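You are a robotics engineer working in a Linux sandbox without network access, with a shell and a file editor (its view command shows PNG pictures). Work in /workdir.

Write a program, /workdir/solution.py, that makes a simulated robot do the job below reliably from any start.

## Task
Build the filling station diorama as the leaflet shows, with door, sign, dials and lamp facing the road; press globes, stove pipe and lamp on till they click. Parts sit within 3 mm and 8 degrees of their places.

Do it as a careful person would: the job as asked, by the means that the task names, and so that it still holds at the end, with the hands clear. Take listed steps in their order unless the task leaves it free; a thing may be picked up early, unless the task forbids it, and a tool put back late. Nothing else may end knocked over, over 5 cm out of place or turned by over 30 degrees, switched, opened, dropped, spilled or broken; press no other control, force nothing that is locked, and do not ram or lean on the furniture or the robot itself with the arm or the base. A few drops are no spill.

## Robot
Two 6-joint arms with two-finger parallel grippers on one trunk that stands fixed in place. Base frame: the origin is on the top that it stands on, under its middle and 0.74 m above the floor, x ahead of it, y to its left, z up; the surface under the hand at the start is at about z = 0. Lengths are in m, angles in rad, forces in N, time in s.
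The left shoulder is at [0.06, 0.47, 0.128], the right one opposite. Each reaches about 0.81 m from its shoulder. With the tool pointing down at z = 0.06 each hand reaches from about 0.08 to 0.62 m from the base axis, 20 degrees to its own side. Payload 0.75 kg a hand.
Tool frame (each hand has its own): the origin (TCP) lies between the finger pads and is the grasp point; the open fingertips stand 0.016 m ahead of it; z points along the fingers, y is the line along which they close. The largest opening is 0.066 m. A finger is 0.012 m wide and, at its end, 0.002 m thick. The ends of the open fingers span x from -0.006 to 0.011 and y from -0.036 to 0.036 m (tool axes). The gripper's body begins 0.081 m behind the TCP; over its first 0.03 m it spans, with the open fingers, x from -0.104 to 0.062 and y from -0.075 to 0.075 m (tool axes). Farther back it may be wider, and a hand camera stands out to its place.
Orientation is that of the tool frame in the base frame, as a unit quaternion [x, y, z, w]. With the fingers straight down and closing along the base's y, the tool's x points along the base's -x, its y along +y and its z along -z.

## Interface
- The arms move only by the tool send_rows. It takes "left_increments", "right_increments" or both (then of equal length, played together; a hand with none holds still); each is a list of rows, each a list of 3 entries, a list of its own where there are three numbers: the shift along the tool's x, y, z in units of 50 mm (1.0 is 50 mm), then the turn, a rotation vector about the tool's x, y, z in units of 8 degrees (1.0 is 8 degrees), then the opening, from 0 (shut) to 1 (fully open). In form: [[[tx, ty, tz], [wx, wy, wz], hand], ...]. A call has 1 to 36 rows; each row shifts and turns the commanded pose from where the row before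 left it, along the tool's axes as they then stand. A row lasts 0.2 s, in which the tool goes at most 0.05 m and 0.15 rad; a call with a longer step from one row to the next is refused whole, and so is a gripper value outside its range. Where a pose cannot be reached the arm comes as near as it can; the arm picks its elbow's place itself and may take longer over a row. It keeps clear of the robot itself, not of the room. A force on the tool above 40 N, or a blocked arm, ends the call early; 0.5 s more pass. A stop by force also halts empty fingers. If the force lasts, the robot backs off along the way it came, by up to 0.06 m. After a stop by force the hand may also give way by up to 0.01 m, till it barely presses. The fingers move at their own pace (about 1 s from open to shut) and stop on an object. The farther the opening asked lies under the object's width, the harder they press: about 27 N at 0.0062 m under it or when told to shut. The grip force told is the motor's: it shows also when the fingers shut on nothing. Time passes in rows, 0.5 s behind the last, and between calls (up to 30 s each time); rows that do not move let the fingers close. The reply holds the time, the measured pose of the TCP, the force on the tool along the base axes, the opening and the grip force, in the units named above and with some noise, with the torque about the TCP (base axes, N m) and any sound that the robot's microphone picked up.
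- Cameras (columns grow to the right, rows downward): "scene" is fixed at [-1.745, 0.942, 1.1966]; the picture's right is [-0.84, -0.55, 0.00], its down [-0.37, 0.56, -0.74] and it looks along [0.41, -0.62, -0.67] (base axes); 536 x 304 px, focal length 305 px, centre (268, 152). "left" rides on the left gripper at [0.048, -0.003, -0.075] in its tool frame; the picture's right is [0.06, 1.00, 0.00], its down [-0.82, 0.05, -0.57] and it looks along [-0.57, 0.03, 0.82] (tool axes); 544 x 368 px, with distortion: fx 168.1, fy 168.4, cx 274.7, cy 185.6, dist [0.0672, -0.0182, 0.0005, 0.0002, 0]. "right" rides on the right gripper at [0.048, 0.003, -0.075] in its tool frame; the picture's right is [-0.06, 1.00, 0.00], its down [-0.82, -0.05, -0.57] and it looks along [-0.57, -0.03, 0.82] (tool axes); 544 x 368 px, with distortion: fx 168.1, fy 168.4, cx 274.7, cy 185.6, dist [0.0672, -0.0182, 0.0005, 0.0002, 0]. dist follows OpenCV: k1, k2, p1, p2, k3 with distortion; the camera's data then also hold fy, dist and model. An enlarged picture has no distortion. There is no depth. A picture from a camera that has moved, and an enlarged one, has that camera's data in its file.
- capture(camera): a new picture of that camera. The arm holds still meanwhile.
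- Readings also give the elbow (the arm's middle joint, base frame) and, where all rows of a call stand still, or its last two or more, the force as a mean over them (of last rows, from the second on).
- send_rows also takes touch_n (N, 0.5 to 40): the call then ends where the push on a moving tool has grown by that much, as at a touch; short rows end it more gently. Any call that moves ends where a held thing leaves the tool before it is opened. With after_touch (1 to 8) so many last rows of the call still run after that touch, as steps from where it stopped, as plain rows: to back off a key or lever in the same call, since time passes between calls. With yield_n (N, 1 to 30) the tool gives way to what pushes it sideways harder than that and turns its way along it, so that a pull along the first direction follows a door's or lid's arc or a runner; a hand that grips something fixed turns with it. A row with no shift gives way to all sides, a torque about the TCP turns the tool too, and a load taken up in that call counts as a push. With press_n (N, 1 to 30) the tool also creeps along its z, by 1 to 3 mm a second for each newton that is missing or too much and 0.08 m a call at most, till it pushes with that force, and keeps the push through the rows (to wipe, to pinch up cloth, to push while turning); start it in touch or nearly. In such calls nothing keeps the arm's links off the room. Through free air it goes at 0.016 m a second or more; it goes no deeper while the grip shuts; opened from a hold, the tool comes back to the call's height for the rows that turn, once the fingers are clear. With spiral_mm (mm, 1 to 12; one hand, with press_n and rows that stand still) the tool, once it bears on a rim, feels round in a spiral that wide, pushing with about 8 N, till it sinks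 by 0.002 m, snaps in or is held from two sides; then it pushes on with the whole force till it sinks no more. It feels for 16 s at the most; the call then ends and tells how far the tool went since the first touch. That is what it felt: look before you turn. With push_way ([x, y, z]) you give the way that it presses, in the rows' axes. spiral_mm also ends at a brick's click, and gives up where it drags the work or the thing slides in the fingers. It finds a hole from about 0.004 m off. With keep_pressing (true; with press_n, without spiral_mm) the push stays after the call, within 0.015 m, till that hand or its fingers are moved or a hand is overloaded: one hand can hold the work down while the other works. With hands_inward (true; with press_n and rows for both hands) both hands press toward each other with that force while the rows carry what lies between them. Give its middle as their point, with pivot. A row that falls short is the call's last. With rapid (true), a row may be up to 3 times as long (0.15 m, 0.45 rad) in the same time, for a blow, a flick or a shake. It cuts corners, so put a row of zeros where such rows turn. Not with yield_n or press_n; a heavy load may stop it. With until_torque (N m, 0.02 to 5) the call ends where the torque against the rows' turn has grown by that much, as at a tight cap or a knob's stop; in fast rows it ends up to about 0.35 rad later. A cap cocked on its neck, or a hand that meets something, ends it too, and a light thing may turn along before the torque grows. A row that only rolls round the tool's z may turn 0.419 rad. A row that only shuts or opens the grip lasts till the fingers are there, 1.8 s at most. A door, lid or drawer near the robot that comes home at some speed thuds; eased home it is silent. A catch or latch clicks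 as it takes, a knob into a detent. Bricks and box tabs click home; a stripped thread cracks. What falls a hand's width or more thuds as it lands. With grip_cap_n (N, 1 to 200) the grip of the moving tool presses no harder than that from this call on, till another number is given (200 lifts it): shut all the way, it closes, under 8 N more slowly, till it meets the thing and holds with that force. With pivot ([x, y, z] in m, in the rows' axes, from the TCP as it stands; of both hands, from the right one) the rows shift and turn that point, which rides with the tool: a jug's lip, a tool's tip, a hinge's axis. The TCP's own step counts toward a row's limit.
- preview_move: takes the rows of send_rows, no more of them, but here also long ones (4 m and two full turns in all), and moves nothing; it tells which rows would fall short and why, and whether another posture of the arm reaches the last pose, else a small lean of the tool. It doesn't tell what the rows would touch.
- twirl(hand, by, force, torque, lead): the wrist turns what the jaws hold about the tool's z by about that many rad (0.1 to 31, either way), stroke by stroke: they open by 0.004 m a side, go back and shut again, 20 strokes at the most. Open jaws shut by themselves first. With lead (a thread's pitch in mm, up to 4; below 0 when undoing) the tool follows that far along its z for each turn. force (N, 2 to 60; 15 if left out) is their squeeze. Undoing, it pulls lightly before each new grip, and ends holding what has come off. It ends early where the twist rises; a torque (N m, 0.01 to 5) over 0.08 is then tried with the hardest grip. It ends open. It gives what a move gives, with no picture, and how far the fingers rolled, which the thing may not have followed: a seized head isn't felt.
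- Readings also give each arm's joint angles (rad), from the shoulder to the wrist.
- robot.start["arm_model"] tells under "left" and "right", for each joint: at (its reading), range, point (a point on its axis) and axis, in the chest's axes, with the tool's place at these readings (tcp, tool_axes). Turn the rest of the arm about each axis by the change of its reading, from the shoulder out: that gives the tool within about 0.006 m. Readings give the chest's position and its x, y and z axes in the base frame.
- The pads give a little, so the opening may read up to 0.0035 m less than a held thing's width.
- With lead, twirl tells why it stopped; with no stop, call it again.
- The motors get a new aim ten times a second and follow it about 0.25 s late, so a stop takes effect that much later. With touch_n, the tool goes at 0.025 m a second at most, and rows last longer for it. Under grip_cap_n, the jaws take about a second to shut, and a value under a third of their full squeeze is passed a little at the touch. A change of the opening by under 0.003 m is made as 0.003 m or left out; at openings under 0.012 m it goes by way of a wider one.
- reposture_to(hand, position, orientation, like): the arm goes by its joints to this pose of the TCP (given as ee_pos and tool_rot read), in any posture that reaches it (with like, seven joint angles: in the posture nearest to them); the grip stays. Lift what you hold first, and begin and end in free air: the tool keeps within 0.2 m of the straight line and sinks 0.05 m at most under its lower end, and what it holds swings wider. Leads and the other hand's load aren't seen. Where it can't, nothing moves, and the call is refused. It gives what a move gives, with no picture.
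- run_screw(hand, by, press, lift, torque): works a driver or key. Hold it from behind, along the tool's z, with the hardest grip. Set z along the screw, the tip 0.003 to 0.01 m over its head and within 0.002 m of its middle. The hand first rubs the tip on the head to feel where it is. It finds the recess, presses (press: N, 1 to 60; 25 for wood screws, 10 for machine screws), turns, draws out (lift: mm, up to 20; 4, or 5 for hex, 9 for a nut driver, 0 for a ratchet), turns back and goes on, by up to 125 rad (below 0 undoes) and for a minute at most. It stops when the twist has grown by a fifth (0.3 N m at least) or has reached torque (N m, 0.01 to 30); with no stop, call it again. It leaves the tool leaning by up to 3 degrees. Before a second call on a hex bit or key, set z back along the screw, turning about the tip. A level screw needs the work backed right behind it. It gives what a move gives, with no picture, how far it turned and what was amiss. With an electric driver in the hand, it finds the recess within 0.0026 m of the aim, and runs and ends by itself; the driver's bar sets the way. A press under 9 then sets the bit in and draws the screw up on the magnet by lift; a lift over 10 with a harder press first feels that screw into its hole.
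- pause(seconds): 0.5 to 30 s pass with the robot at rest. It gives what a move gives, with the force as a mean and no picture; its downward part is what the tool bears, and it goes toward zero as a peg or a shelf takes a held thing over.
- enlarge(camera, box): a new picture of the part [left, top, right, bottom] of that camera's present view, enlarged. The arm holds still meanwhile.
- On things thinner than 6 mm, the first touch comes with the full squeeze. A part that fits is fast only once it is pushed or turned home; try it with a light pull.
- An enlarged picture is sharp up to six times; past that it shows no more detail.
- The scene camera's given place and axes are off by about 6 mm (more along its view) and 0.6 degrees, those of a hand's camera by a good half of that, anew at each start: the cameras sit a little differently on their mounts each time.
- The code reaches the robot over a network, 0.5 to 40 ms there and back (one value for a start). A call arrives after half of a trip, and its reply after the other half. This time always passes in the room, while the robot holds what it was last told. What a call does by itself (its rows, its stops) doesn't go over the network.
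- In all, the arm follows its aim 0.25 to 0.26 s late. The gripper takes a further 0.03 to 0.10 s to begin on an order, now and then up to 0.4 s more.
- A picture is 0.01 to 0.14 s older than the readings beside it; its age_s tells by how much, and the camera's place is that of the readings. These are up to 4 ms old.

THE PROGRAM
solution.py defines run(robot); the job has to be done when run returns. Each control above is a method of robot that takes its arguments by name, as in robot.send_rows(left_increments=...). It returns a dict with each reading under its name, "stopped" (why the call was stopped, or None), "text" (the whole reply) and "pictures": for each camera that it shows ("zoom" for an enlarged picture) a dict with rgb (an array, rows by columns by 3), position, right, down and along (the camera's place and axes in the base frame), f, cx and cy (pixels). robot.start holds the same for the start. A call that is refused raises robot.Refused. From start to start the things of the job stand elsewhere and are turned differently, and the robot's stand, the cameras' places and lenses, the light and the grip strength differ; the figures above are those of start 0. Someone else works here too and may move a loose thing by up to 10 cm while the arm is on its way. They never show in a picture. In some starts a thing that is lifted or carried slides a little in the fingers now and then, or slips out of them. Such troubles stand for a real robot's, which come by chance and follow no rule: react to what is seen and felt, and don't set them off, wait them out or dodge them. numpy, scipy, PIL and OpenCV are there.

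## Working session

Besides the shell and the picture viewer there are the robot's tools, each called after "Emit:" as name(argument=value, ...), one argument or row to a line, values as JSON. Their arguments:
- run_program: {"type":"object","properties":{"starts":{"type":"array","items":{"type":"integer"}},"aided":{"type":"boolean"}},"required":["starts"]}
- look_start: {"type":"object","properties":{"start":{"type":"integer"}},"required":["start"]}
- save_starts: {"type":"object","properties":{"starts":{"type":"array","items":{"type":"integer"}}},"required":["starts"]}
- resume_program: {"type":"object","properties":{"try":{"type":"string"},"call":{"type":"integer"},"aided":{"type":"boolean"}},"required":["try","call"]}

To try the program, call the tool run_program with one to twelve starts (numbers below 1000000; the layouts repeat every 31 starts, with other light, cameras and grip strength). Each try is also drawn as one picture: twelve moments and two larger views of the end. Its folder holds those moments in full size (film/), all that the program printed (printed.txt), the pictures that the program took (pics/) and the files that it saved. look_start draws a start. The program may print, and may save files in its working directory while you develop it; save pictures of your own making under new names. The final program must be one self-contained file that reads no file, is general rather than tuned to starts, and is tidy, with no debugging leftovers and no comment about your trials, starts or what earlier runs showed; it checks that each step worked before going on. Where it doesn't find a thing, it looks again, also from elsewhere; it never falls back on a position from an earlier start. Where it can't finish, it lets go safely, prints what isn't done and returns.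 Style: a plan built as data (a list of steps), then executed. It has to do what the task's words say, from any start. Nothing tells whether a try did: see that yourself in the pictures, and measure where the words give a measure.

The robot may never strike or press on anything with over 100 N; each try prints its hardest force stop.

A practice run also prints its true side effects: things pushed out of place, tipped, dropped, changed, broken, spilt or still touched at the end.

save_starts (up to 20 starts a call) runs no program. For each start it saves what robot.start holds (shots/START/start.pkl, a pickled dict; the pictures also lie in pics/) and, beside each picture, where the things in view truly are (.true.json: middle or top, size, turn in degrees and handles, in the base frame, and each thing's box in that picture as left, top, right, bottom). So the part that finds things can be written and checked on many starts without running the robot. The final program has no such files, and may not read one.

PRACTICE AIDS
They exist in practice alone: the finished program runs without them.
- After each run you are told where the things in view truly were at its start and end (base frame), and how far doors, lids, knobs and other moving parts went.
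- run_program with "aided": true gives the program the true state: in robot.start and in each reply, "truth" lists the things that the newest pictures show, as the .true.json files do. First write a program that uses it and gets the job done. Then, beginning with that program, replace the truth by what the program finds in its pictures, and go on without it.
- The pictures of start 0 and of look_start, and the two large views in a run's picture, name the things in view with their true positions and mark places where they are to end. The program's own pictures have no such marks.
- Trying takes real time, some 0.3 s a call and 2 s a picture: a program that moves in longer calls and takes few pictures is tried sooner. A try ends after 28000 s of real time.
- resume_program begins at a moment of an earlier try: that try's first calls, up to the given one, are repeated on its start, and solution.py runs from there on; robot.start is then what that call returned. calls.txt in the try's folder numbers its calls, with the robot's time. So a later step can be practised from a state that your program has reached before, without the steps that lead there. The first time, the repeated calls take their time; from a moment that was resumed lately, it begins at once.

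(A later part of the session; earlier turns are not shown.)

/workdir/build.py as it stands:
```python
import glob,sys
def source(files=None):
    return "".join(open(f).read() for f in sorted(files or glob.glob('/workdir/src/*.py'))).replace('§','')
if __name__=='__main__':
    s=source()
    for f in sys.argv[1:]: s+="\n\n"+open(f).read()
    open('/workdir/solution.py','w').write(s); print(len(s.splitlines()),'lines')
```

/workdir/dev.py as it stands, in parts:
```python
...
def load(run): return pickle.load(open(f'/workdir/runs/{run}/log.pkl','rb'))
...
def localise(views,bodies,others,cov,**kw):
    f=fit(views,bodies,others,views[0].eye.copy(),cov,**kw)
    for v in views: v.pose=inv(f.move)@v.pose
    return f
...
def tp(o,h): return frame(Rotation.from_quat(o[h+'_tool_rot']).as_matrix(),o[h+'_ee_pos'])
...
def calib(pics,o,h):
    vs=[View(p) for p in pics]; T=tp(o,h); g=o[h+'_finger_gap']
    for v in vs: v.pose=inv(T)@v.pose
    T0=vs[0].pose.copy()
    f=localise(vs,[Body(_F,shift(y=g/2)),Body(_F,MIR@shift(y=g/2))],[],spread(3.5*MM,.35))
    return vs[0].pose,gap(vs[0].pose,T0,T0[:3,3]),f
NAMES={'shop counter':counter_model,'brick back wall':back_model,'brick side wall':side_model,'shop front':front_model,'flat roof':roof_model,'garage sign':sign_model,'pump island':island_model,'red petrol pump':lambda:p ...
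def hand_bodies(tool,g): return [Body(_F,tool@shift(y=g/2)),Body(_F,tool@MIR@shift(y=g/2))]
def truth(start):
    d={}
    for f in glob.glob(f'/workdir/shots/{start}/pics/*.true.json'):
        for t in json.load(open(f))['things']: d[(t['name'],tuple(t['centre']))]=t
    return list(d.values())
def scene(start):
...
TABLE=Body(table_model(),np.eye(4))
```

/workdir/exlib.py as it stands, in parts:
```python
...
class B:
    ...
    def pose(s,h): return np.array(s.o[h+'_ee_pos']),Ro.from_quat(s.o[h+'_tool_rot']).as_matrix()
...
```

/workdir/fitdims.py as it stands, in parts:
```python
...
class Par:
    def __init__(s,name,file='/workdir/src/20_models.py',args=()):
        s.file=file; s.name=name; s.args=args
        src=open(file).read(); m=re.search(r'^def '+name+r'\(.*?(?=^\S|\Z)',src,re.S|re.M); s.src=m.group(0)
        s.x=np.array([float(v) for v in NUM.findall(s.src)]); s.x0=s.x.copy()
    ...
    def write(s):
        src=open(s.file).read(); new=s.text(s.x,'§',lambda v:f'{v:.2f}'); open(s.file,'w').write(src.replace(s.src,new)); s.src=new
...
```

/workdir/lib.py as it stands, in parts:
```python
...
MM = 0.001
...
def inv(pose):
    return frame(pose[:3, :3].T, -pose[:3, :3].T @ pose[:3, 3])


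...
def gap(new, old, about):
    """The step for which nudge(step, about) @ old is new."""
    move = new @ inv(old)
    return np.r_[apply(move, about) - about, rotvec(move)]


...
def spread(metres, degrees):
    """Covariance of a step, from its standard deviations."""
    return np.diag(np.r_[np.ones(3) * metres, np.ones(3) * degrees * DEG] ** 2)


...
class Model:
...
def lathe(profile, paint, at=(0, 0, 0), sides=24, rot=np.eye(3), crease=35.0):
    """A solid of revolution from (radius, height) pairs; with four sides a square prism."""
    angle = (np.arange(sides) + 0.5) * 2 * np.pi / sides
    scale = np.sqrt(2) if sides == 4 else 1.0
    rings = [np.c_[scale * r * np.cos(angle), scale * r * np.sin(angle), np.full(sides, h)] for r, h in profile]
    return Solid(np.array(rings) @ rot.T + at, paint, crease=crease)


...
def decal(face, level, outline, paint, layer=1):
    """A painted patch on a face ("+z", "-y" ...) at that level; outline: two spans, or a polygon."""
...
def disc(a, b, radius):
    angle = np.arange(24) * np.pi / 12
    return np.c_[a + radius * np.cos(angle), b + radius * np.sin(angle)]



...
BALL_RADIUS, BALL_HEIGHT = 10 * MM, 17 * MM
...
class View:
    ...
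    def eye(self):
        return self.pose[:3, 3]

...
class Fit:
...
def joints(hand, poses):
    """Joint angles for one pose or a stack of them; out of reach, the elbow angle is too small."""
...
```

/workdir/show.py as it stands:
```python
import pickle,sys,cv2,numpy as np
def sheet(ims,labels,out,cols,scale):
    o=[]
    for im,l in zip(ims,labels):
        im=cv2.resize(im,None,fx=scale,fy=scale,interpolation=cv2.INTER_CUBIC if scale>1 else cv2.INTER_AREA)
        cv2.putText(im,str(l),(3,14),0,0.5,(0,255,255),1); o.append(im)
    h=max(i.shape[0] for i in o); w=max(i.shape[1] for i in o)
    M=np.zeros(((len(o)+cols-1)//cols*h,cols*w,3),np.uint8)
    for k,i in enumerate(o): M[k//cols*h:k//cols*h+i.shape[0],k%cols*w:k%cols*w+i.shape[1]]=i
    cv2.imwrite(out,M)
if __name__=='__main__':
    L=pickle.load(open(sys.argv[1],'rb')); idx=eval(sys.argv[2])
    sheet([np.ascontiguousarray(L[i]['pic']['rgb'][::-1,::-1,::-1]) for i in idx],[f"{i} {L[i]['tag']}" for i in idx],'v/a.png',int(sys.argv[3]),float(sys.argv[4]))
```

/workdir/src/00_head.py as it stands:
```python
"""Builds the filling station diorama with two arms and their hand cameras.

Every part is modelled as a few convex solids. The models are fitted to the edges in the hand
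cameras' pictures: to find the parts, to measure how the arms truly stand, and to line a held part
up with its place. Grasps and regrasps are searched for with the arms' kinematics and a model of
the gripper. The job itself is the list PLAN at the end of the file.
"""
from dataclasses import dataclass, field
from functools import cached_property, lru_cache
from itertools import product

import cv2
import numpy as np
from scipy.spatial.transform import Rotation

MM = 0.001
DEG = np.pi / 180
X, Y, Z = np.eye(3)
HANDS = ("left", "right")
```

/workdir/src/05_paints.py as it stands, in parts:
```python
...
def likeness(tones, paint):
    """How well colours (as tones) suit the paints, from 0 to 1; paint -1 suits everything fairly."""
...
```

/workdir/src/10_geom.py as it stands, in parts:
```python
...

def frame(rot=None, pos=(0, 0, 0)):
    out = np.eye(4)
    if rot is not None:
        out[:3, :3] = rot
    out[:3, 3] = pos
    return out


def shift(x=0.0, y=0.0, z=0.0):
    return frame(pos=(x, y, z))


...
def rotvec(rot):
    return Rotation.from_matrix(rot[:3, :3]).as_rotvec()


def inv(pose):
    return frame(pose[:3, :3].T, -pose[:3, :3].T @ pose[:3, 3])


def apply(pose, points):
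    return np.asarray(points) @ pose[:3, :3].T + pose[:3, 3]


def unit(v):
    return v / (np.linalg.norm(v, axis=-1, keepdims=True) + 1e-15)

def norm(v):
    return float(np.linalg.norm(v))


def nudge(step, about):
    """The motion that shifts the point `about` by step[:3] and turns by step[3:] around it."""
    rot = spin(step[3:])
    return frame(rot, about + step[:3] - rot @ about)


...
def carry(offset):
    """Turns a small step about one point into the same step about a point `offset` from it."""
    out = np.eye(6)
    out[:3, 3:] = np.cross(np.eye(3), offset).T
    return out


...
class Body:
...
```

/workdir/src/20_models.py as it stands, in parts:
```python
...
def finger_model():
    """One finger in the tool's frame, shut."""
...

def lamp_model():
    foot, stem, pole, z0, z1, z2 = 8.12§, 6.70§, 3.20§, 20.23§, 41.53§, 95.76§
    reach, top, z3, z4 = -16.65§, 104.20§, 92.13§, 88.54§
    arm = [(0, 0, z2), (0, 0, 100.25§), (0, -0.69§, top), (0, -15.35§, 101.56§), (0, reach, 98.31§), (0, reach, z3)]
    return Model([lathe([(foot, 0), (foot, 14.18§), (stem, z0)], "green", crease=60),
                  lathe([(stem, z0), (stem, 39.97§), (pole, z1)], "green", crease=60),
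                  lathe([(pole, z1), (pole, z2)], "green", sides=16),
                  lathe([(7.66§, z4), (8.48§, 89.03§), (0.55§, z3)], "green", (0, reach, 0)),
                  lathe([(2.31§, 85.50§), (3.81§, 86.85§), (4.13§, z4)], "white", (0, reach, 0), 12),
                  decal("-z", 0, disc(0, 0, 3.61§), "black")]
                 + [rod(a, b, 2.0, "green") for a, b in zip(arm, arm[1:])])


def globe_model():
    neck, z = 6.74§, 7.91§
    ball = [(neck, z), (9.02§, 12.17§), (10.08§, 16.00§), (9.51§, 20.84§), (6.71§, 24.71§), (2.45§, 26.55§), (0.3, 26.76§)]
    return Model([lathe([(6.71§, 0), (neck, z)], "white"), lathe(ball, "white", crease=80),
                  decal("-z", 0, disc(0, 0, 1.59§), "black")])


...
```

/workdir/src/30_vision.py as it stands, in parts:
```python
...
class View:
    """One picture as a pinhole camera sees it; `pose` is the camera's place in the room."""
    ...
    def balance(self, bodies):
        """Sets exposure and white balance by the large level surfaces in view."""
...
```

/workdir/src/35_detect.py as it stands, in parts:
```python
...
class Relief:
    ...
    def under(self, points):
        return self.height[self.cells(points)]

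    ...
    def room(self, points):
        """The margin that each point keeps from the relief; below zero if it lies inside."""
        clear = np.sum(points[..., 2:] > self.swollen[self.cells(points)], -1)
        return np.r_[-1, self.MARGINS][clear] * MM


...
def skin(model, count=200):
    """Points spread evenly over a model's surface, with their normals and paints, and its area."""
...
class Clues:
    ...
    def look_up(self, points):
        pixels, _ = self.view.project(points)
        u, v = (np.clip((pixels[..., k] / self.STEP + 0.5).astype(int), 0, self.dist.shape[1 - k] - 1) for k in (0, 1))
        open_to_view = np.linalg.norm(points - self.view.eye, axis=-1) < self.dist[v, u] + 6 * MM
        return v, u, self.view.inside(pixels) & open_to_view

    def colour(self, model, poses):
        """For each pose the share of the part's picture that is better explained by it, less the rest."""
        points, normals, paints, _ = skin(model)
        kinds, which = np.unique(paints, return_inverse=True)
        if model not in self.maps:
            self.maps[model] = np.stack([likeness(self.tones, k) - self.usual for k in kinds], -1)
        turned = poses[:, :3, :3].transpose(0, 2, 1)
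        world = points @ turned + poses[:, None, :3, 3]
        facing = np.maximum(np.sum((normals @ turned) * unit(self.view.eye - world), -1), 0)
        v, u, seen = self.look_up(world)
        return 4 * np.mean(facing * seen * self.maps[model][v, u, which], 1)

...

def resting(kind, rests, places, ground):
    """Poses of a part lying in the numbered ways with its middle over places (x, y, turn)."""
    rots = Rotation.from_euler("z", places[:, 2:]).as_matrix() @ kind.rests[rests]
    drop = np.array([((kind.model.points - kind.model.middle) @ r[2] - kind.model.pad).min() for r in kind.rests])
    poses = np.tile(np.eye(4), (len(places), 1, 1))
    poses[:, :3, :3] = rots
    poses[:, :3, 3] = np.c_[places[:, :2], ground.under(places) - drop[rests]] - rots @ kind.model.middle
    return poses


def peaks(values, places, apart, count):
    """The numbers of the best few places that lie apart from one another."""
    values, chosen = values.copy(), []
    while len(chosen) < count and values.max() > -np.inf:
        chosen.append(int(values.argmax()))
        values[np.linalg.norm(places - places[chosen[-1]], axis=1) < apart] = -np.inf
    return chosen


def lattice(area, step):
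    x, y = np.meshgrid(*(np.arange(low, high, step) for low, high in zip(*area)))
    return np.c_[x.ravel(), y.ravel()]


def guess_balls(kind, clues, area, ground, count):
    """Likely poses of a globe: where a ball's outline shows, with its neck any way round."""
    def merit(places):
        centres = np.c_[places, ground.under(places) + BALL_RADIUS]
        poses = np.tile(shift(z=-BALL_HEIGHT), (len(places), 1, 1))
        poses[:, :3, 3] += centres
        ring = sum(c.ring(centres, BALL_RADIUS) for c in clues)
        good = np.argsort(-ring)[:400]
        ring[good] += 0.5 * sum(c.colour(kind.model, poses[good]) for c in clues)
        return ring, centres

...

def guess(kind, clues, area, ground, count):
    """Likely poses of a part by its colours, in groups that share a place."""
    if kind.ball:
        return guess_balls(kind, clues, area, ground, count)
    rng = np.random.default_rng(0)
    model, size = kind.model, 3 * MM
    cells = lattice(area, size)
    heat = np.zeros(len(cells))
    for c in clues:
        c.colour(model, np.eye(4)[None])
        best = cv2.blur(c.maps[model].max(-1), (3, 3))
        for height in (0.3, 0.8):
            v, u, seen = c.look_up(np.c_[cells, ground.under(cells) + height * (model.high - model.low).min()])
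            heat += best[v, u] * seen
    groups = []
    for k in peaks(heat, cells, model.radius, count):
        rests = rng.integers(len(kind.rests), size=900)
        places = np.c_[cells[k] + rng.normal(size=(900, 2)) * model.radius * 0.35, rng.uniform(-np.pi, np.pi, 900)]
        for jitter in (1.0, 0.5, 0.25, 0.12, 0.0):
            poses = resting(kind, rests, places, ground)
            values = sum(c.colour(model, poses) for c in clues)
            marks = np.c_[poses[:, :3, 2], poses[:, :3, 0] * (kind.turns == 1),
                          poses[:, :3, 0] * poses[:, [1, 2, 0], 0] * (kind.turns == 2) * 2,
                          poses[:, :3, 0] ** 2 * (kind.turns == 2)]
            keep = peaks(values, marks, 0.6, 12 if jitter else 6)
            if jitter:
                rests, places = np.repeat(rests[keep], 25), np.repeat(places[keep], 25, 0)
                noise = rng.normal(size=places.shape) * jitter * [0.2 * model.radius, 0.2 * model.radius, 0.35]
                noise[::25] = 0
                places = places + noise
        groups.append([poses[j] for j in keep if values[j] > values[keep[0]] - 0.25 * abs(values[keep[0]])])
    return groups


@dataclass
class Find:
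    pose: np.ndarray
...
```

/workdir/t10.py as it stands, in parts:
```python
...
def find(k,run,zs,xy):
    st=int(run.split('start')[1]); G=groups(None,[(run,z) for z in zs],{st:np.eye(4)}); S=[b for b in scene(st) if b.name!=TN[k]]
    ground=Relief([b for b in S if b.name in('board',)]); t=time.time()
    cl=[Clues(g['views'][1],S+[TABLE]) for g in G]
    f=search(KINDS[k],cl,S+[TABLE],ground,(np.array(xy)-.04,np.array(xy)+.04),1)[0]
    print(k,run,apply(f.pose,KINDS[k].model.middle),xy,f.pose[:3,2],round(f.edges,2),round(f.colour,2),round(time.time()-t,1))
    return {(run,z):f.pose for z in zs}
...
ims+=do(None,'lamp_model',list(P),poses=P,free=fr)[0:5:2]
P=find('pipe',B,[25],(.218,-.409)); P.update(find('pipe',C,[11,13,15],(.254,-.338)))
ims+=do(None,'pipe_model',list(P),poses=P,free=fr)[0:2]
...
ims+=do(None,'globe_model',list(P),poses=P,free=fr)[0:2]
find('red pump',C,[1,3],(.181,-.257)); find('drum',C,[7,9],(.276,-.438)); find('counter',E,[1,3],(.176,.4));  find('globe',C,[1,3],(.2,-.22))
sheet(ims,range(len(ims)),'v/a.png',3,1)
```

View /workdir/v/a.png

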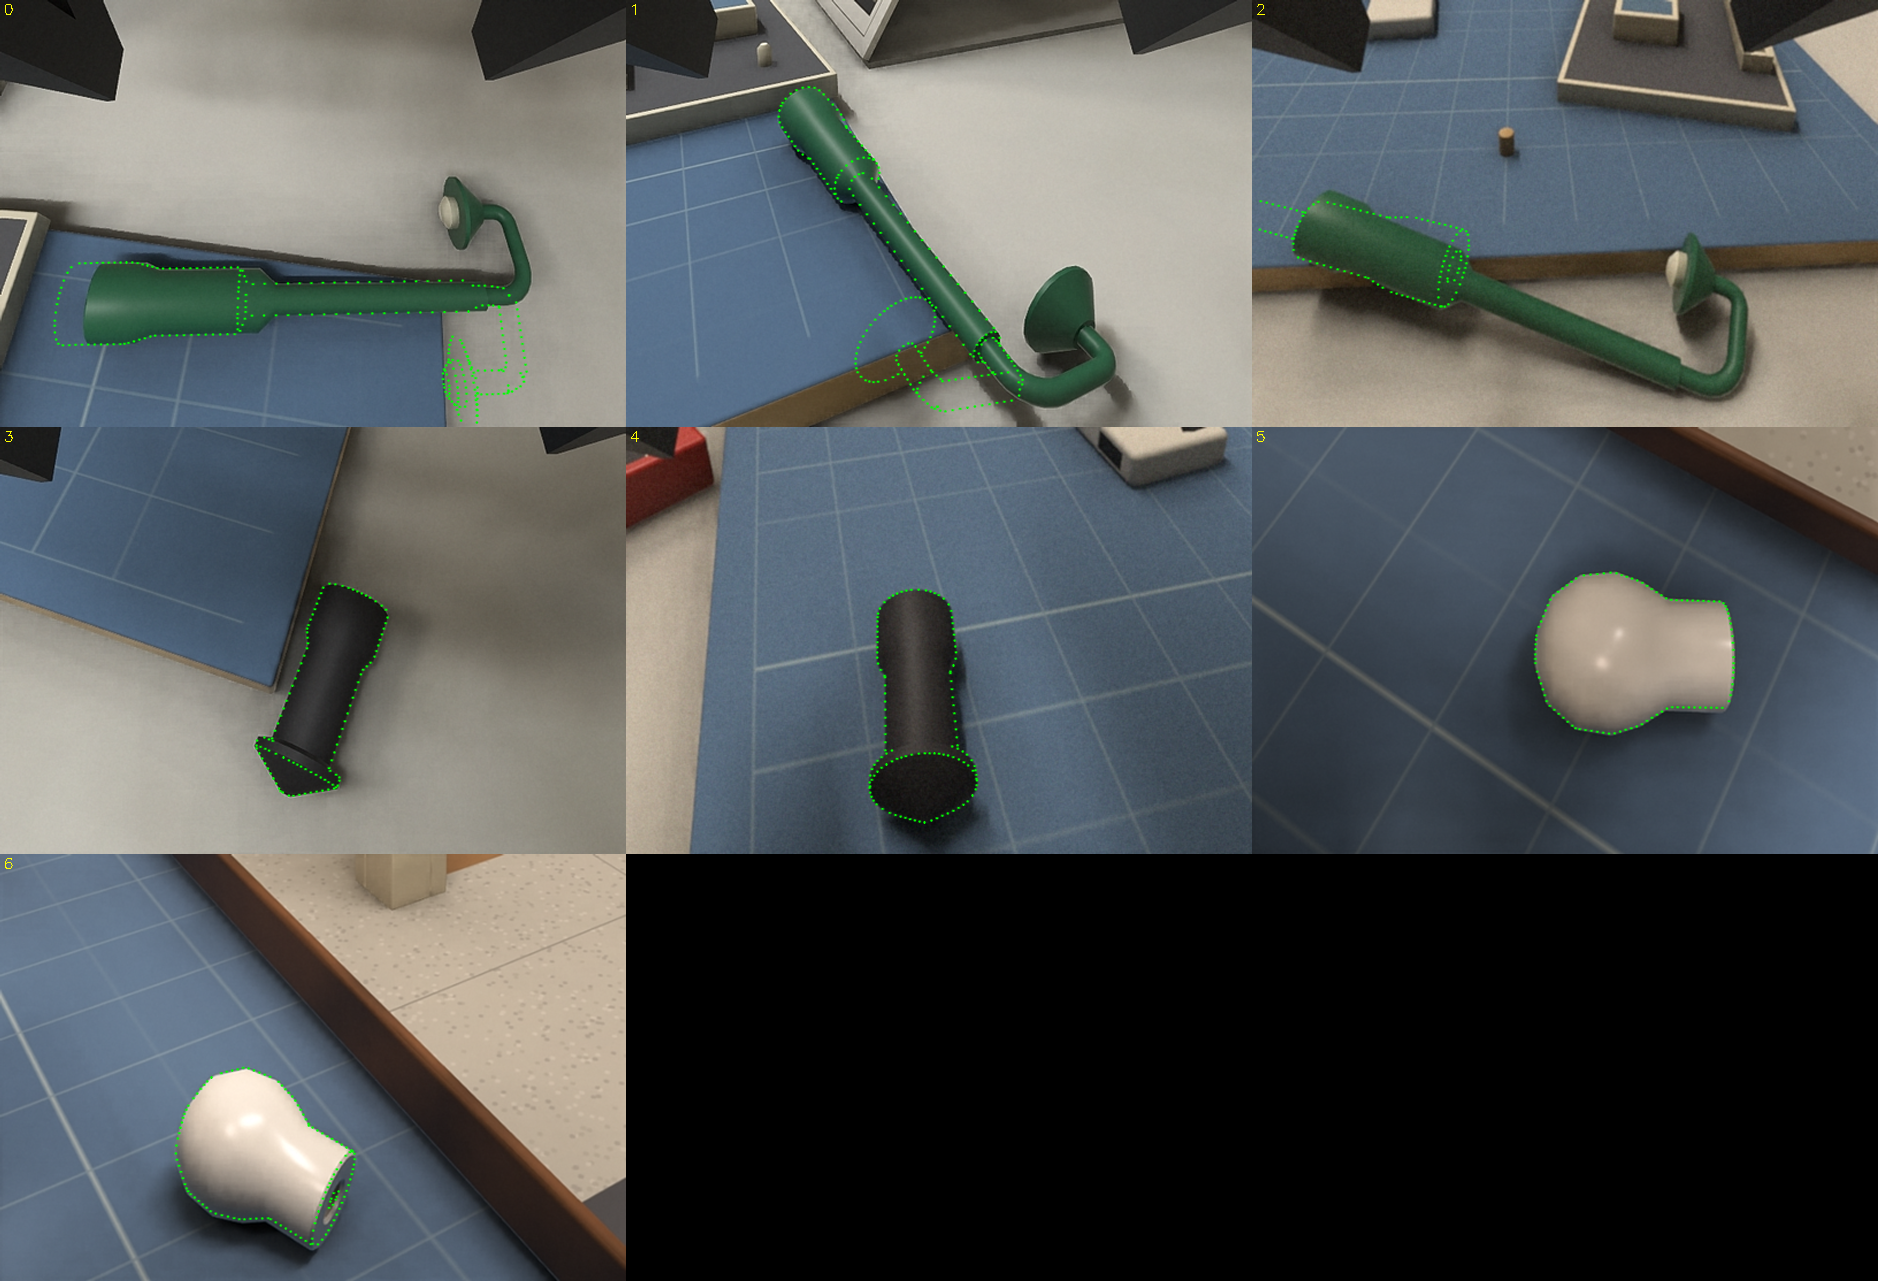

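```bash
cd /workdir; python - <<'E'
import re
s=open('src/20_models.py').read()
a=s.index('def lamp_model'); b=s.index('def globe_model')
s=s[:a]+'''def lamp_model():
    foot, stem, pole, z0, z1, z2 = 9.00§, 7.50§, 3.20§, 16.00§, 41.00§, 93.00§
    reach, top, z3, z4 = -20.00§, 103.50§, 92.00§, 86.00§
    arm = [(0, 0, z2), (0, 0, 99.00§), (0, -4.00§, top), (0, -15.00§, 102.00§), (0, reach, 98.00§), (0, reach, z3)]
    return Model([lathe([(foot, 0), (foot, 12.00§), (stem, z0)], "green", crease=60),
                  lathe([(stem, z0), (stem, 38.00§), (pole, z1)], "green", crease=60),
                  lathe([(pole, z1), (pole, z2)], "green", sides=16),
                  lathe([(8.50§, z4), (8.50§, 87.50§), (2.50§, z3)], "green", (0, reach, 0)),
                  lathe([(2.00§, 83.00§), (3.50§, 84.50§), (4.00§, z4)], "white", (0, reach, 0), 12),
                  decal("-z", 0, disc(0, 0, 3.50§), "black")]
                 + [rod(a, b, 2.20§, "green") for a, b in zip(arm, arm[1:])])


'''+s[b:]
s=s.replace('disc(0, 0, 1.59§)','disc(0, 0, 2.9)').replace('decal("-z", 0, disc(0, 0, 2.9), "black")','decal("-z", 0, disc(0, 0, 3.2), "grey")')
open('src/20_models.py','w').write(s)
s=open('src/35_detect.py').read()
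s=s.replace('''    def colour(self, model, poses):
        """For each pose the share of the part's picture that is better explained by it, less the rest."""
        points, normals, paints, _ = skin(model)
        kinds, which = np.unique(paints, return_inverse=True)
        if model not in self.maps:
            self.maps[model] = np.stack([likeness(self.tones, k) - self.usual for k in kinds], -1)
''','''    def evidence(self, model):
        """For each of a model's paints, how much better than the known bodies it explains each pixel."""
        if model not in self.maps:
            self.maps[model] = np.stack([likeness(self.tones, k) - self.usual for k in np.unique(skin(model)[2])], -1)
        return self.maps[model]

    def colour(self, model, poses, count=200):
        """For each pose the share of the part's picture that is better explained by it, less the rest."""
        points, normals, paints, _ = skin(model)
        points, normals, which = points[:count], normals[:count], np.unique(paints, return_inverse=True)[1][:count]
''').replace("self.maps[model][v, u, which], 1)","self.evidence(model)[v, u, which], 1)")
a=s.index('def resting'); b=s.index('def peaks')
s=s[:a]+'''def resting(kind, rests, places, ground):
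    """Poses of a part lying in the numbered ways with its middle over places (x, y, turn)."""
    rots = Rotation.from_euler("z", places[:, 2:]).as_matrix() @ kind.rests[rests]
    drop = np.array([((kind.model.points - kind.model.middle) @ r[2] - kind.model.pad).min() for r in kind.rests])
    spots = (skin(kind.model)[0][:12] - kind.model.middle) @ rots[:, :2].transpose(0, 2, 1) + places[:, None, :2]
    poses = np.tile(np.eye(4), (len(places), 1, 1))
    poses[:, :3, :3] = rots
    poses[:, :3, 3] = np.c_[places[:, :2], ground.under(spots).mean(1) - drop[rests]] - rots @ kind.model.middle
    return poses


'''+s[b:]
a=s.index('def guess(kind'); b=s.index('@dataclass\nclass Find')
s=s[:a]+'''def guess(kind, clues, area, ground, count):
    """Likely poses of a part by its colours, in groups that share a place."""
    if kind.ball:
        return guess_balls(kind, clues, area, ground, count)
    rng = np.random.default_rng(0)
    model, cells = kind.model, lattice(area, 3 * MM)
    heat = np.zeros(len(cells))
    for c in clues:
        best = cv2.blur(c.evidence(model).max(-1), (3, 3))
        for share in (0.3, 0.8):
            v, u, seen = c.look_up(np.c_[cells, ground.under(cells) + share * (model.high - model.low).min()])
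            heat += best[v, u] * seen
    groups = []
    for k in peaks(heat, cells, model.radius, count):
        near = [c for c in clues if c.look_up(np.r_[cells[k], ground.under(cells[k]) + 10 * MM][None])[2][0]]
        rests, turns = rng.integers(len(kind.rests), size=2000), rng.uniform(-np.pi, np.pi, (2000, 1))
        anchors = (Rotation.from_euler("z", turns).as_matrix() @ kind.rests[rests]
                   @ (rng.choice(skin(model)[0], 2000) - model.middle)[..., None])[:, :2, 0]
        places = np.c_[cells[k] - anchors + rng.normal(size=(2000, 2)) * 4 * MM, turns]
        for jitter, points in ((1.0, 50), (0.6, 70), (0.35, 100), (0.2, 200), (0.0, 200)):
            poses = resting(kind, rests, places, ground)
            values = sum((c.colour(model, poses, points) for c in near), np.zeros(len(poses)))
            keep = peaks(values, likeness_of_poses(kind, poses), 0.6, 14 if jitter else 6)
            if jitter:
                rests, places = np.repeat(rests[keep], 30), np.repeat(places[keep], 30, 0)
                noise = rng.normal(size=places.shape) * jitter * [5 * MM, 5 * MM, 7 * MM / model.radius]
                noise[::30] = 0
                places = places + noise
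        groups.append([poses[j] for j in keep if values[j] >= values[keep[0]] - 0.3 * abs(values[keep[0]])])
    return groups


'''+s[b:]
s=s.replace("likeness_of_poses(kind, poses)","attitudes(kind, poses)")
s=s.replace('def lattice(','''def attitudes(kind, poses):
    """Numbers that are alike for poses in which a part looks alike."""
    across = poses[:, :3, 0]
    by_turns = [0 * across, across, np.c_[across ** 2, 1.4 * across * np.roll(across, 1, axis=1)]]
    return np.c_[poses[:, :3, 2], by_turns[kind.turns]]


def lattice(''')
open('src/35_detect.py','w').write(s)
s=open('t10.py').read()
a=s.index("P=find('pipe'"); b=s.index("find('red pump'")
s=s[:a]+s[b:]
open('t10.py','w').write(s)
E
python t10.py; tail -5 runs/008_start17/solution.py | cut -c1-300; grep -n "def run" -A25 runs/008_start17/solution.py | cut -c1-220
```

```text
lamp 009_start17 [ 0.5173 -0.3686  0.0119] (0.518, -0.368) [ 0.1593 -0.9854 -0.0608] 0.2 0.16 0.6
lamp 009_start1 [ 0.3927 -0.4048  0.0116] (0.391, -0.403) [ 0.9395 -0.3011 -0.1631] 0.19 0.24 0.3
rms 3.584 found 0.79 3608
rms 2.121 found 0.8 3582
rms 1.396 found 0.79 3625
rms 1.025 found 0.77 3661
rms 0.797 found 0.74 3686
rms 0.659 found 0.7 3682
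rms 0.57 found 0.67 3690
rms 0.556 found 0.68 3666
def lamp_model():
    foot, stem, pole, z0, z1, z2 = 7.91, 6.43, 3.01, 14.63, 42.21, 92.06
    reach, top, z3, z4 = -20.08, 103.95, 97.12, 90.06
    arm = [(0, 0, z2), (0, 0, 99.75), (0, -4.62, top), (0, -17.94, 103.99), (0, reach, 101.86), (0, reach, z3)]
    return Model([lathe([(foot, 0), (foot, 10.12), (stem, z0)], "green", crease=60),
                  lathe([(stem, z0), (stem, 38.18), (pole, z1)], "green", crease=60),
                  lathe([(pole, z1), (pole, z2)], "green", sides=16),
                  lathe([(8.97, z4), (9.08, 90.87), (2.82, z3)], "green", (0, reach, 0)),
                  lathe([(1.38±0.5, 86.32), (3.33, 87.13), (4.16, z4)], "white", (0, reach, 0), 12),
                  decal("-z", 0, disc(0, 0, 3.68), "black")]
                 + [rod(a, b, 1.89, "green") for a, b in zip(arm, arm[1:])])
red pump 009_start1 [ 0.1709 -0.2609  0.0307] (0.181, -0.257) [0.056  0.0246 0.9981] 0.1 -0.09 0.4
drum 009_start1 [ 0.2761 -0.4394  0.013 ] (0.276, -0.438) [ 0.0553 -0.9985  0.0015] 0.2 0.33 0.8
counter 009_start2 [0.1765 0.4    0.0096] (0.176, 0.4) [-0.1131  0.9926  0.0447] 0.44 0.43 0.3
globe 009_start1 [ 0.2023 -0.2375  0.0094] (0.2, -0.22) [-0.0397 -0.9799  0.1954] 0.21 -0.13 0.7
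        for d in [1]*5+[-1]*10+[1]*5:
            q[j]+=d*st
            b.go(h,*fk(h,q),quiet=True); keep[0]=b.o
            shot('j%d'%j,q)
    b.save()
75:def run(robot):
76-    b=B(robot)
77-    b.go('left',[0.25,0.35,0.25],DOWN)
78-    h='right'
79-    R=tool(55,20); p=np.array([0.37,-0.09,0.125])
80-    b.go(h,p+[0,0,0.05],R)
81-    b.go(h,p,R)
82-    q0=ik(h,p,R); print(q0, fk(h,q0)[0])
83-    def shot(tag,q):
84-        b.o=robot.enlarge(camera=h,box=[102,0,442,230]) if tag!='w' else robot.capture(camera=h)
85-        o=b.o
86-        if h+'_ee_pos' not in o: b.o=keep[0]
87-        b.rec(o,h,tag); b.log[-1]['q']=q.copy()
88-    keep=[b.o]
89-    shot('w',q0)
90-    for j,st in enumerate([0.003,0.003,0.004,0.01,0.01,0.01]):
91-        q=q0.copy()
92-        for d in [1]*5+[-1]*10+[1]*5:
93-            q[j]+=d*st
94-            b.go(h,*fk(h,q),quiet=True); keep[0]=b.o
95-            shot('j%d'%j,q)
96-    b.save()
```

```bash
cd /workdir; cat > t12.py <<'E'
from dev import *
L=load('008_start17'); S=scene(17); h='right'
cam=calib([L[0]['pic']],L[0]['o'],h)[0]
big=[b for b in S if b.name in('board','diorama base')]; rest=[b for b in S if b not in big]+[TABLE]
v=View(L[0]['pic']); T=tp(L[0]['o'],h); v.pose=T@cam; v.hand=hand_bodies(T,.066)
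for cov in(spread(9*MM,3),spread(3*MM,1)): f=localise([v],big,rest,cov); v.hand=hand_bodies(v.pose@inv(cam),.066)
E0=inv(T)@v.pose@inv(cam); rows=[]
for e in L[1:]:
    T=tp(e['o'],h); v=View(e['pic']); v.pose=T@E0@cam; v.hand=hand_bodies(T@E0,.066); v.balance(S+[TABLE])
    f=localise([v],big,rest,spread(1.5*MM,.5)); true=v.pose@inv(cam)
    q=joints(h,T); qt=joints(h,true@inv(E0)); j=int(e['tag'][1])
    rows.append((j,(e['q']-L[0]['q'])[j]*1e3,(q-L[0]['q'])*1e3,(qt-q)*1e3,gap(true@inv(E0),T,T[:3,3])*1e3))
for j in range(6):
    r=[x for x in rows if x[0]==j]
    print('j',j); print(' cmd ',np.array([x[1] for x in r]).round(0)); print(' read',np.array([x[2][j] for x in r]).round(1)); print(' true-read',np.array([x[3][j] for x in r]).round(1))
    print(' others sd',np.array([x[2] for x in r]).std(0).round(1),'mean',np.array([x[2] for x in r]).mean(0).round(1),' tcp err sd',np.array([x[4] for x in r]).std(0).round(2))
E
python t12.py
```

```text
j 0
 cmd  [  3.   6.   9.  12.  15.  12.   9.   6.   3.   0.  -3.  -6.  -9. -12. -15. -12.  -9.  -6.  -3.   0.]
 read [  3.4   5.   10.   10.6  13.4  14.   11.8   7.1   3.7   2.   -1.5  -5.4  -8.4 -10.3 -15.6 -16.  -13.4 -11.   -8.8  -6.4]
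 true-read [-1.5 -1.  -1.6  0.1 -0.1 -1.3 -0.3  0.  -0.9 -0.3 -1.  -1.1 -1.  -1.3 -0.8 -0.3 -1.7 -1.9 -1.7 -1.6]
 others sd [9.9 0.7 4.1 4.6 3.3 4.6] mean [-0.8 -2.3 -0.5  2.2  2.1 -1.4]  tcp err sd [0.14 0.13 0.09 0.68 0.96 0.73]
j 1
 cmd  [  3.   6.   9.  12.  15.  12.   9.   6.   3.   0.  -3.  -6.  -9. -12. -15. -12.  -9.  -6.  -3.   0.]
 read [-1.  -1.4 -0.7  2.3  9.8  9.9  9.9  9.8  9.6  9.5  9.7  8.9  8.5  7.4  2.1  1.9  2.1  2.   1.3  1.4]
 true-read [-0.7 -0.8 -0.9 -1.  -0.9 -1.1 -1.3 -1.5 -0.4 -1.2 -1.8 -1.8 -0.9 -0.2 -0.4 -0.4 -0.9 -1.  -0.6 -0.4]
 others sd [1.7 4.3 1.3 3.  2.8 4. ] mean [-0.2  5.1  0.6 -1.6  3.8  4.1]  tcp err sd [0.1  0.07 0.14 0.56 1.   1.24]
j 2
 cmd  [  4.   8.  12.  16.  20.  16.  12.   8.   4.   0.  -4.  -8. -12. -16. -20. -16. -12.  -8.  -4.   0.]
 read [ -4.2   5.3   8.    8.6  12.6  12.    8.    7.5   7.4   2.5   3.    0.2  -7.5  -9.1 -15.6 -16.7 -15.2  -9.9  -4.9  -5.4]
 true-read [ 4.1  2.5  2.9  1.8 -0.6  0.9  2.1  1.2  2.7  2.3  1.4  1.8  3.6  2.4  0.3  1.9  2.3  2.5 -0.2  2.3]
 others sd [0.5 0.5 9.3 3.2 3.1 2.3] mean [ 1.1  1.8 -0.7 -3.2  4.1  6.2]  tcp err sd [0.14 0.14 0.11 0.67 0.99 0.96]
j 3
 cmd  [ 10.  20.  30.  40.  50.  40.  30.  20.  10.  -0. -10. -20. -30. -40. -50. -40. -30. -20. -10.  -0.]
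 read [  5.2  17.5  21.2  38.1  48.   39.5  26.1  26.5   9.7   3.8  -8.1 -16.4 -26.5 -33.2 -46.1 -43.9 -37.2 -23.6 -17.7  -5.4]
 true-read [-0.3 -0.2  1.   2.7 -0.4  0.3  3.  -0.   2.6 -0.7  2.4  3.6  1.9  1.   1.4  1.3  2.2 -0.   3.   2.8]
 others sd [ 0.6  0.6  2.1 28.3  2.6  3. ] mean [-0.2  2.1 -1.8 -1.1  3.1  0.3]  tcp err sd [0.16 0.12 0.26 0.76 0.84 0.81]
j 4
 cmd  [ 10.  20.  30.  40.  50.  40.  30.  20.  10.   0. -10. -20. -30. -40. -50. -40. -30. -20. -10.   0.]
 read [  4.4  13.4  25.8  39.1  51.2  45.1  39.9  23.8  18.8   6.4   3.4  -8.6 -22.5 -29.8 -38.3 -40.9 -33.7 -26.5 -16.3  -4. ]
 true-read [-2.2 -0.9  0.  -0.2 -0.   2.2  1.4 -2.5 -1.6 -2.3 -2.9 -1.6 -2.2 -4.1 -1.2 -0.3 -3.1 -1.3 -2.4 -2.4]
 others sd [ 1.3  0.4  0.9  3.6 28.5  4.5] mean [-0.9  1.9  0.2 -0.7  2.5 -0.7]  tcp err sd [0.19 0.14 0.19 0.74 0.99 1.04]
j 5
 cmd  [ 10.  20.  30.  40.  50.  40.  30.  20.  10.   0. -10. -20. -30. -40. -50. -40. -30. -20. -10.   0.]
 read [  9.1  15.1  23.8  34.4  44.6  40.   36.5  14.6   9.1   2.9  -5.7 -10.1 -26.9 -28.4 -39.6 -42.8 -34.3 -21.2 -11.   -3.2]
 true-read [-5.1 -3.8 -2.3 -3.1 -3.2 -3.3 -2.7 -4.  -2.2 -2.6 -2.8 -0.7  0.7  1.1 -1.6  2.6  0.1  0.3  0.3 -2.5]
 others sd [ 0.3  0.5  0.8  2.3  2.2 26.6] mean [-0.6  2.   0.1 -0.9  2.8  0.3]  tcp err sd [0.19 0.18 0.08 0.9  1.   0.97]
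```

```bash
cd /workdir
cat > src/40_kin.py <<'E'

# ---------------------------------------------------------------- the arms' build
# Six angles: waist, shoulder, elbow, forearm roll, wrist pitch, wrist roll.

SHOULDER = {"left": np.array([0.06, 0.47, 0.128]), "right": np.array([0.06, -0.47, 0.128])}
JOINT_AXES = np.array([Z, Y, Y, Z, Y, Z])
LINKS = np.array([[0, 0, 0], [0.05955, 0, 0.3], [0, 0, 0.3], [0, 0, 0], [0, 0, 0], [0, 0, 0.2]])
LOWEST = np.array([-2.6, -0.6, 0.45, -2.9, 0.3, -2.95])
HIGHEST = np.array([2.6, 1.17, 2.62, 2.9, 2.12, 2.95])
DEAD_BAND = np.array([3, 12, 5, 3, 4, 3]) / 1000
WIDEST = 0.066
FINGER = finger_model()
MIRROR = np.diag([1.0, -1, 1, 1])


def forward(hand, q):
    """The tool's pose for one set of angles or a stack of them, and its step for a turn of each joint."""
    rot, pos, points, axes = np.eye(3), SHOULDER[hand] + 0 * q[..., :3], [], []
    for k, (axis, link) in enumerate(zip(JOINT_AXES, LINKS)):
        rot = rot @ Rotation.from_rotvec(q[..., k, None] * axis).as_matrix()
        points.append(pos)
        axes.append(rot @ axis)
        pos = pos + rot @ link
    jac = np.stack([np.concatenate([np.cross(a, pos - p), a], -1) for a, p in zip(axes, points)], -1)
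    return frame(rot, pos), jac


def joints(hand, poses):
    """Joint angles for one pose or a stack of them; out of reach, the elbow angle is too small."""
    rot = poses[..., :3, :3]
    x, y, z = np.moveaxis(poses[..., :3, 3] - LINKS[5, 2] * rot[..., 2] - SHOULDER[hand], -1, 0)
    waist, out = np.arctan2(y, x), np.hypot(x, y)
    upper, lower, crook = norm(LINKS[1]), LINKS[2, 2], np.arctan2(LINKS[1, 0], LINKS[1, 2])
    bend = np.arccos(np.clip((out ** 2 + z ** 2 - upper ** 2 - lower ** 2) / (2 * upper * lower), -1, 1))
    shoulder = np.arctan2(out, z) - np.arctan2(lower * np.sin(bend), upper + lower * np.cos(bend)) - crook
    cw, sw, cp, sp = np.cos(waist), np.sin(waist), np.cos(shoulder + bend + crook), np.sin(shoulder + bend + crook)
    forearm = np.stack([np.stack([cw * cp, sw * cp, -sp], -1), np.stack([-sw, cw, 0 * sp], -1),
                        np.stack([cw * sp, sw * sp, cp], -1)], -2)
    m = forearm @ rot
    return np.stack([waist, shoulder, bend + crook, np.arctan2(m[..., 1, 2], m[..., 0, 2]),
                     np.arccos(np.clip(m[..., 2, 2], -1, 1)), np.arctan2(m[..., 2, 1], -m[..., 2, 0])], -1)


def slack(q):
    """How far the joints are from the ends of their comfortable range; below zero outside it."""
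    return np.minimum(q - LOWEST, HIGHEST - q).min(-1)


def fingers(tool, opening):
    return [Body(FINGER, tool @ side @ shift(y=opening / 2)) for side in (np.eye(4), MIRROR)]


def shell(x, y, z, spacing):
    """Points on the faces of a box (mm)."""
    spans = [np.linspace(a, b, int(np.ceil((b - a) / spacing)) + 1) for a, b in (x, y, z)]
    return np.array([p for p in product(*spans) if p[0] in x or p[1] in y or p[2] in z]) * MM


@lru_cache(None)
def finger_hull(opening):
    """Points on both fingers, and the room that each needs because of the gaps between them."""
    points, needs = [], []
    for back in (0, 3, 6, 10, 14, 19, 25, 32, 40, 50, 60):
        xs = np.linspace(-1.6 - 0.39 * back, 9.4 + 0.19 * back, 4)
        for x, y in product(xs, (0.11 * back, min(2 + 0.47 * back, 9 + 0.3 * back))):
            points.append((x * MM, y * MM + opening / 2, (16 - back) * MM))
            needs.append(max(back - 10, 0) * 0.08 * MM)
    return np.concatenate([points, np.array(points) * [1, -1, 1]]), np.tile(needs, 2)


GRIPPER_HULL = np.concatenate([shell((-30, 30), (-38, 38), (-76, -45), 20), shell((-30, 32), (-78, 78), (-108, -76), 21),
                               shell((25, 62), (-19, 19), (-90, -68), 19), shell((-104, -28), (-24, 24), (-135, -92), 22),
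                               shell((-30, 30), (-30, 30), (-230, -135), 32)])
E
cat > src/45_belief.py <<'E'


# ---------------------------------------------------------------- what is believed, and how firmly

class Belief:
    """One Kalman filter over the errors of all its members: arms, cameras, base and parts."""

    def __init__(self):
        self.cov, self.members = np.zeros((0, 0)), []

    def enrol(self, member, cov):
        self.cov = block_diag(self.cov, cov)
        self.members.append(member)
        return slice(len(self.cov) - len(cov), len(self.cov))

    def reset(self, block, cov):
        self.cov[block, :] = self.cov[:, block] = 0
        self.cov[block, block] = cov

    def relative(self, thing, other, about):
        """The step of a thing against another about a point, per unit of each error, and its covariance."""
        jac = carry(about) @ (thing.motion() - other.motion())
        return jac, jac @ self.cov @ jac.T

    def learn(self, thing, other, about, measure, noise):
        """Takes in a measurement of a thing against another; `measure` turns a prior covariance into a Fit."""
        jac, known = self.relative(thing, other, about)
        found = measure(known + noise)
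        if found.support:
            gain = self.cov @ jac.T @ np.linalg.inv(known + noise)
            exact = self.cov @ jac.T @ np.linalg.inv(known + 1e-4 * noise)
            wanted = inv(other.pose) @ nudge(jac @ gain @ gap(found.move, np.eye(4), about), about) @ thing.pose
            self.cov -= gain @ (known + noise - found.cov) @ gain.T
            self.cov = (self.cov + self.cov.T) / 2
            for _ in range(3):
                errors = exact @ gap(other.pose @ wanted, thing.pose, about)
                for member in self.members:
                    member.correct(errors[member.block])
        return found


class Thing:
    """Something rigid that rides on a parent, or stands in the room. Its error is a step in the parent's axes."""

    def __init__(self, belief, model, parent=None, pose=np.eye(4), cov=np.zeros((6, 6))):
        self.belief, self.model = belief, model
        self.centre = np.zeros(3) if model is None else model.middle
        self.block = belief.enrol(self, cov)
        self.put(parent, pose, cov)

    def put(self, parent, pose, cov):
        self.parent, self.local = parent, pose if parent is None else inv(parent.pose) @ pose
        self.belief.reset(self.block, cov)

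    def loosen(self, cov):
        self.belief.cov[self.block, self.block] += cov

    def correct(self, step):
        self.local = nudge(step, apply(self.local, self.centre)) @ self.local

    @property
    def pose(self):
        return self.local if self.parent is None else self.parent.pose @ self.local

    @property
    def middle(self):
        return apply(self.pose, self.centre)

    def motion(self):
        """The thing's step about the room's origin per unit of each error."""
        if self.parent is None:
            jac, axes = np.zeros((6, len(self.belief.cov))), np.eye(3)
        else:
            jac, axes = self.parent.motion(), self.parent.pose[:3, :3]
        jac[:, self.block] = carry(-self.middle) @ block_diag(axes, axes)
        return jac
E
python - <<'E'
s=open('/workdir/src/10_geom.py').read()
a=s.index('def frame'); b=s.index('def shift')
s=s[:a]+'''def frame(rot=np.eye(3), pos=(0, 0, 0)):
    out = np.zeros(np.broadcast_shapes(rot.shape[:-2], np.shape(pos)[:-1]) + (4, 4))
    out[..., :3, :3], out[..., :3, 3], out[..., 3, 3] = rot, pos, 1
    return out


'''+s[b:]
s=s.replace('''def inv(pose):
    return frame(pose[:3, :3].T, -pose[:3, :3].T @ pose[:3, 3])


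def apply(pose, points):
    return np.asarray(points) @ pose[:3, :3].T + pose[:3, 3]
''','''def inv(pose):
    back = pose[..., :3, :3].swapaxes(-1, -2)
    return frame(back, -(back @ pose[..., :3, 3:])[..., 0])


def apply(pose, points):
    """One point or a list of them, moved by one pose or by each of a stack."""
    offset = pose[..., :3, 3] if np.ndim(points) == 1 else pose[..., None, :3, 3]
    return np.asarray(points) @ pose[..., :3, :3].swapaxes(-1, -2) + offset
''').replace("Rotation.from_matrix(rot[:3, :3])","Rotation.from_matrix(rot[..., :3, :3])")
open('/workdir/src/10_geom.py','w').write(s)
s=open('/workdir/src/00_head.py').read()
s=s.replace("from scipy.spatial","from scipy.linalg import block_diag\nfrom scipy.spatial")
open('/workdir/src/00_head.py','w').write(s)
s=open('/workdir/src/35_detect.py').read()
s=s.replace('''    poses = np.tile(np.eye(4), (len(places), 1, 1))
    poses[:, :3, :3] = rots
    poses[:, :3, 3] = np.c_[places[:, :2], ground.under(spots).mean(1) - drop[rests]] - rots @ kind.model.middle
    return poses
''','''    return frame(rots, np.c_[places[:, :2], ground.under(spots).mean(1) - drop[rests]] - rots @ kind.model.middle)
''').replace('''        poses = np.tile(shift(z=-BALL_HEIGHT), (len(places), 1, 1))
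        poses[:, :3, 3] += centres
''','''        poses = frame(pos=centres - BALL_HEIGHT * Z)
''')
open('/workdir/src/35_detect.py','w').write(s)
E
python - <<'E'
import sys; sys.path.insert(0,'/workdir')
from dev import *
for n in (0,1,2,3,7,12):
    s=pickle.load(open(f'/workdir/shots/{n}/start.pkl','rb'))
    print([(s[h+'_ee_pos'],s[h+'_tool_rot']) for h in HANDS])
for n in range(31):
    print(n,[(t['centre'],t['size'],t['yaw'],t.get('tilt')) for t in truth(n) if t['name'] not in NAMES and t['name']!='street lamp'][:2])
    if n>4: break
E
head -30 runs/009_start2/calls.txt | cut -c1-200; tail -22 runs/009_start2/printed.txt | cut -c1-250
```

```text
[([0.2851, 0.0444, 0.2636], [0.003, 1.0, 0.008, -0.003]), ([0.3605, -0.2096, 0.2255], [-0.002, 1.0, -0.004, -0.004])]
[([0.3387, 0.0966, 0.2248], [0.003, 1.0, 0.006, -0.005]), ([0.3662, -0.1994, 0.2254], [-0.003, 1.0, -0.006, -0.005])]
[([0.3251, 0.1358, 0.225], [0.003, 1.0, 0.006, -0.005]), ([0.3243, -0.1373, 0.2251], [-0.004, 1.0, -0.004, -0.005])]
[([0.3212, 0.1461, 0.2579], [0.002, 1.0, 0.007, -0.005]), ([0.3255, -0.1348, 0.2753], [-0.002, 1.0, -0.005, -0.005])]
[([0.2785, 0.0727, 0.2717], [0.002, 1.0, 0.007, -0.004]), ([0.3036, -0.1804, 0.2871], [-0.003, 1.0, -0.005, -0.004])]
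[([0.3053, 0.178, 0.2604], [0.002, 1.0, 0.006, -0.004]), ([0.3258, -0.1333, 0.2247], [-0.003, 1.0, -0.006, -0.006])]
0 []
1 []
2 [([0.315, -0.009, 0.01], [0.78, 0.3, 0.02], -90.0, 0)]
3 []
4 []
5 []
1 2.1 s send_rows
2 2.9 s send_rows
3 4.7 s reposture_to
4 5.7 s send_rows
5 5.7 s capture
6 5.7 s enlarge
7 6.8 s send_rows
8 10.5 s reposture_to
9 11.6 s send_rows
10 11.6 s capture
11 11.6 s enlarge
12 12.3 s send_rows
13 14.9 s reposture_to
14 15.9 s send_rows
15 15.9 s capture
16 15.9 s enlarge
left cmd [0.25 0.35 0.25] err [ 0.5 -3.7  1.3] [-0.23 -0.23 -0.11] None [4.3, -3.5, 3.0]
skip counter [ 0.048  -0.8305  2.6825 -0.3638  1.2817  1.6   ]
left cmd [0.1724 0.3937 0.1031] err [-1.4  0.8  1. ] [ 0.02  0.48 -0.03] None [-0.4, -1.3, 3.9]
left cmd [0.1543 0.3875 0.1   ] err [-1.3  0.5  3.1] [0.27 0.31 0.16] None [-0.3, 0.7, 4.3]
skip red [ 1.2517 -0.1778  2.399  -0.2432  0.1395  0.2744]
right cmd [ 0.1937 -0.1456  0.1107] err [-3.1 -1.2 -0.6] [-0.27 -0.06  0.19] None [1.9, -0.4, 4.4]
```

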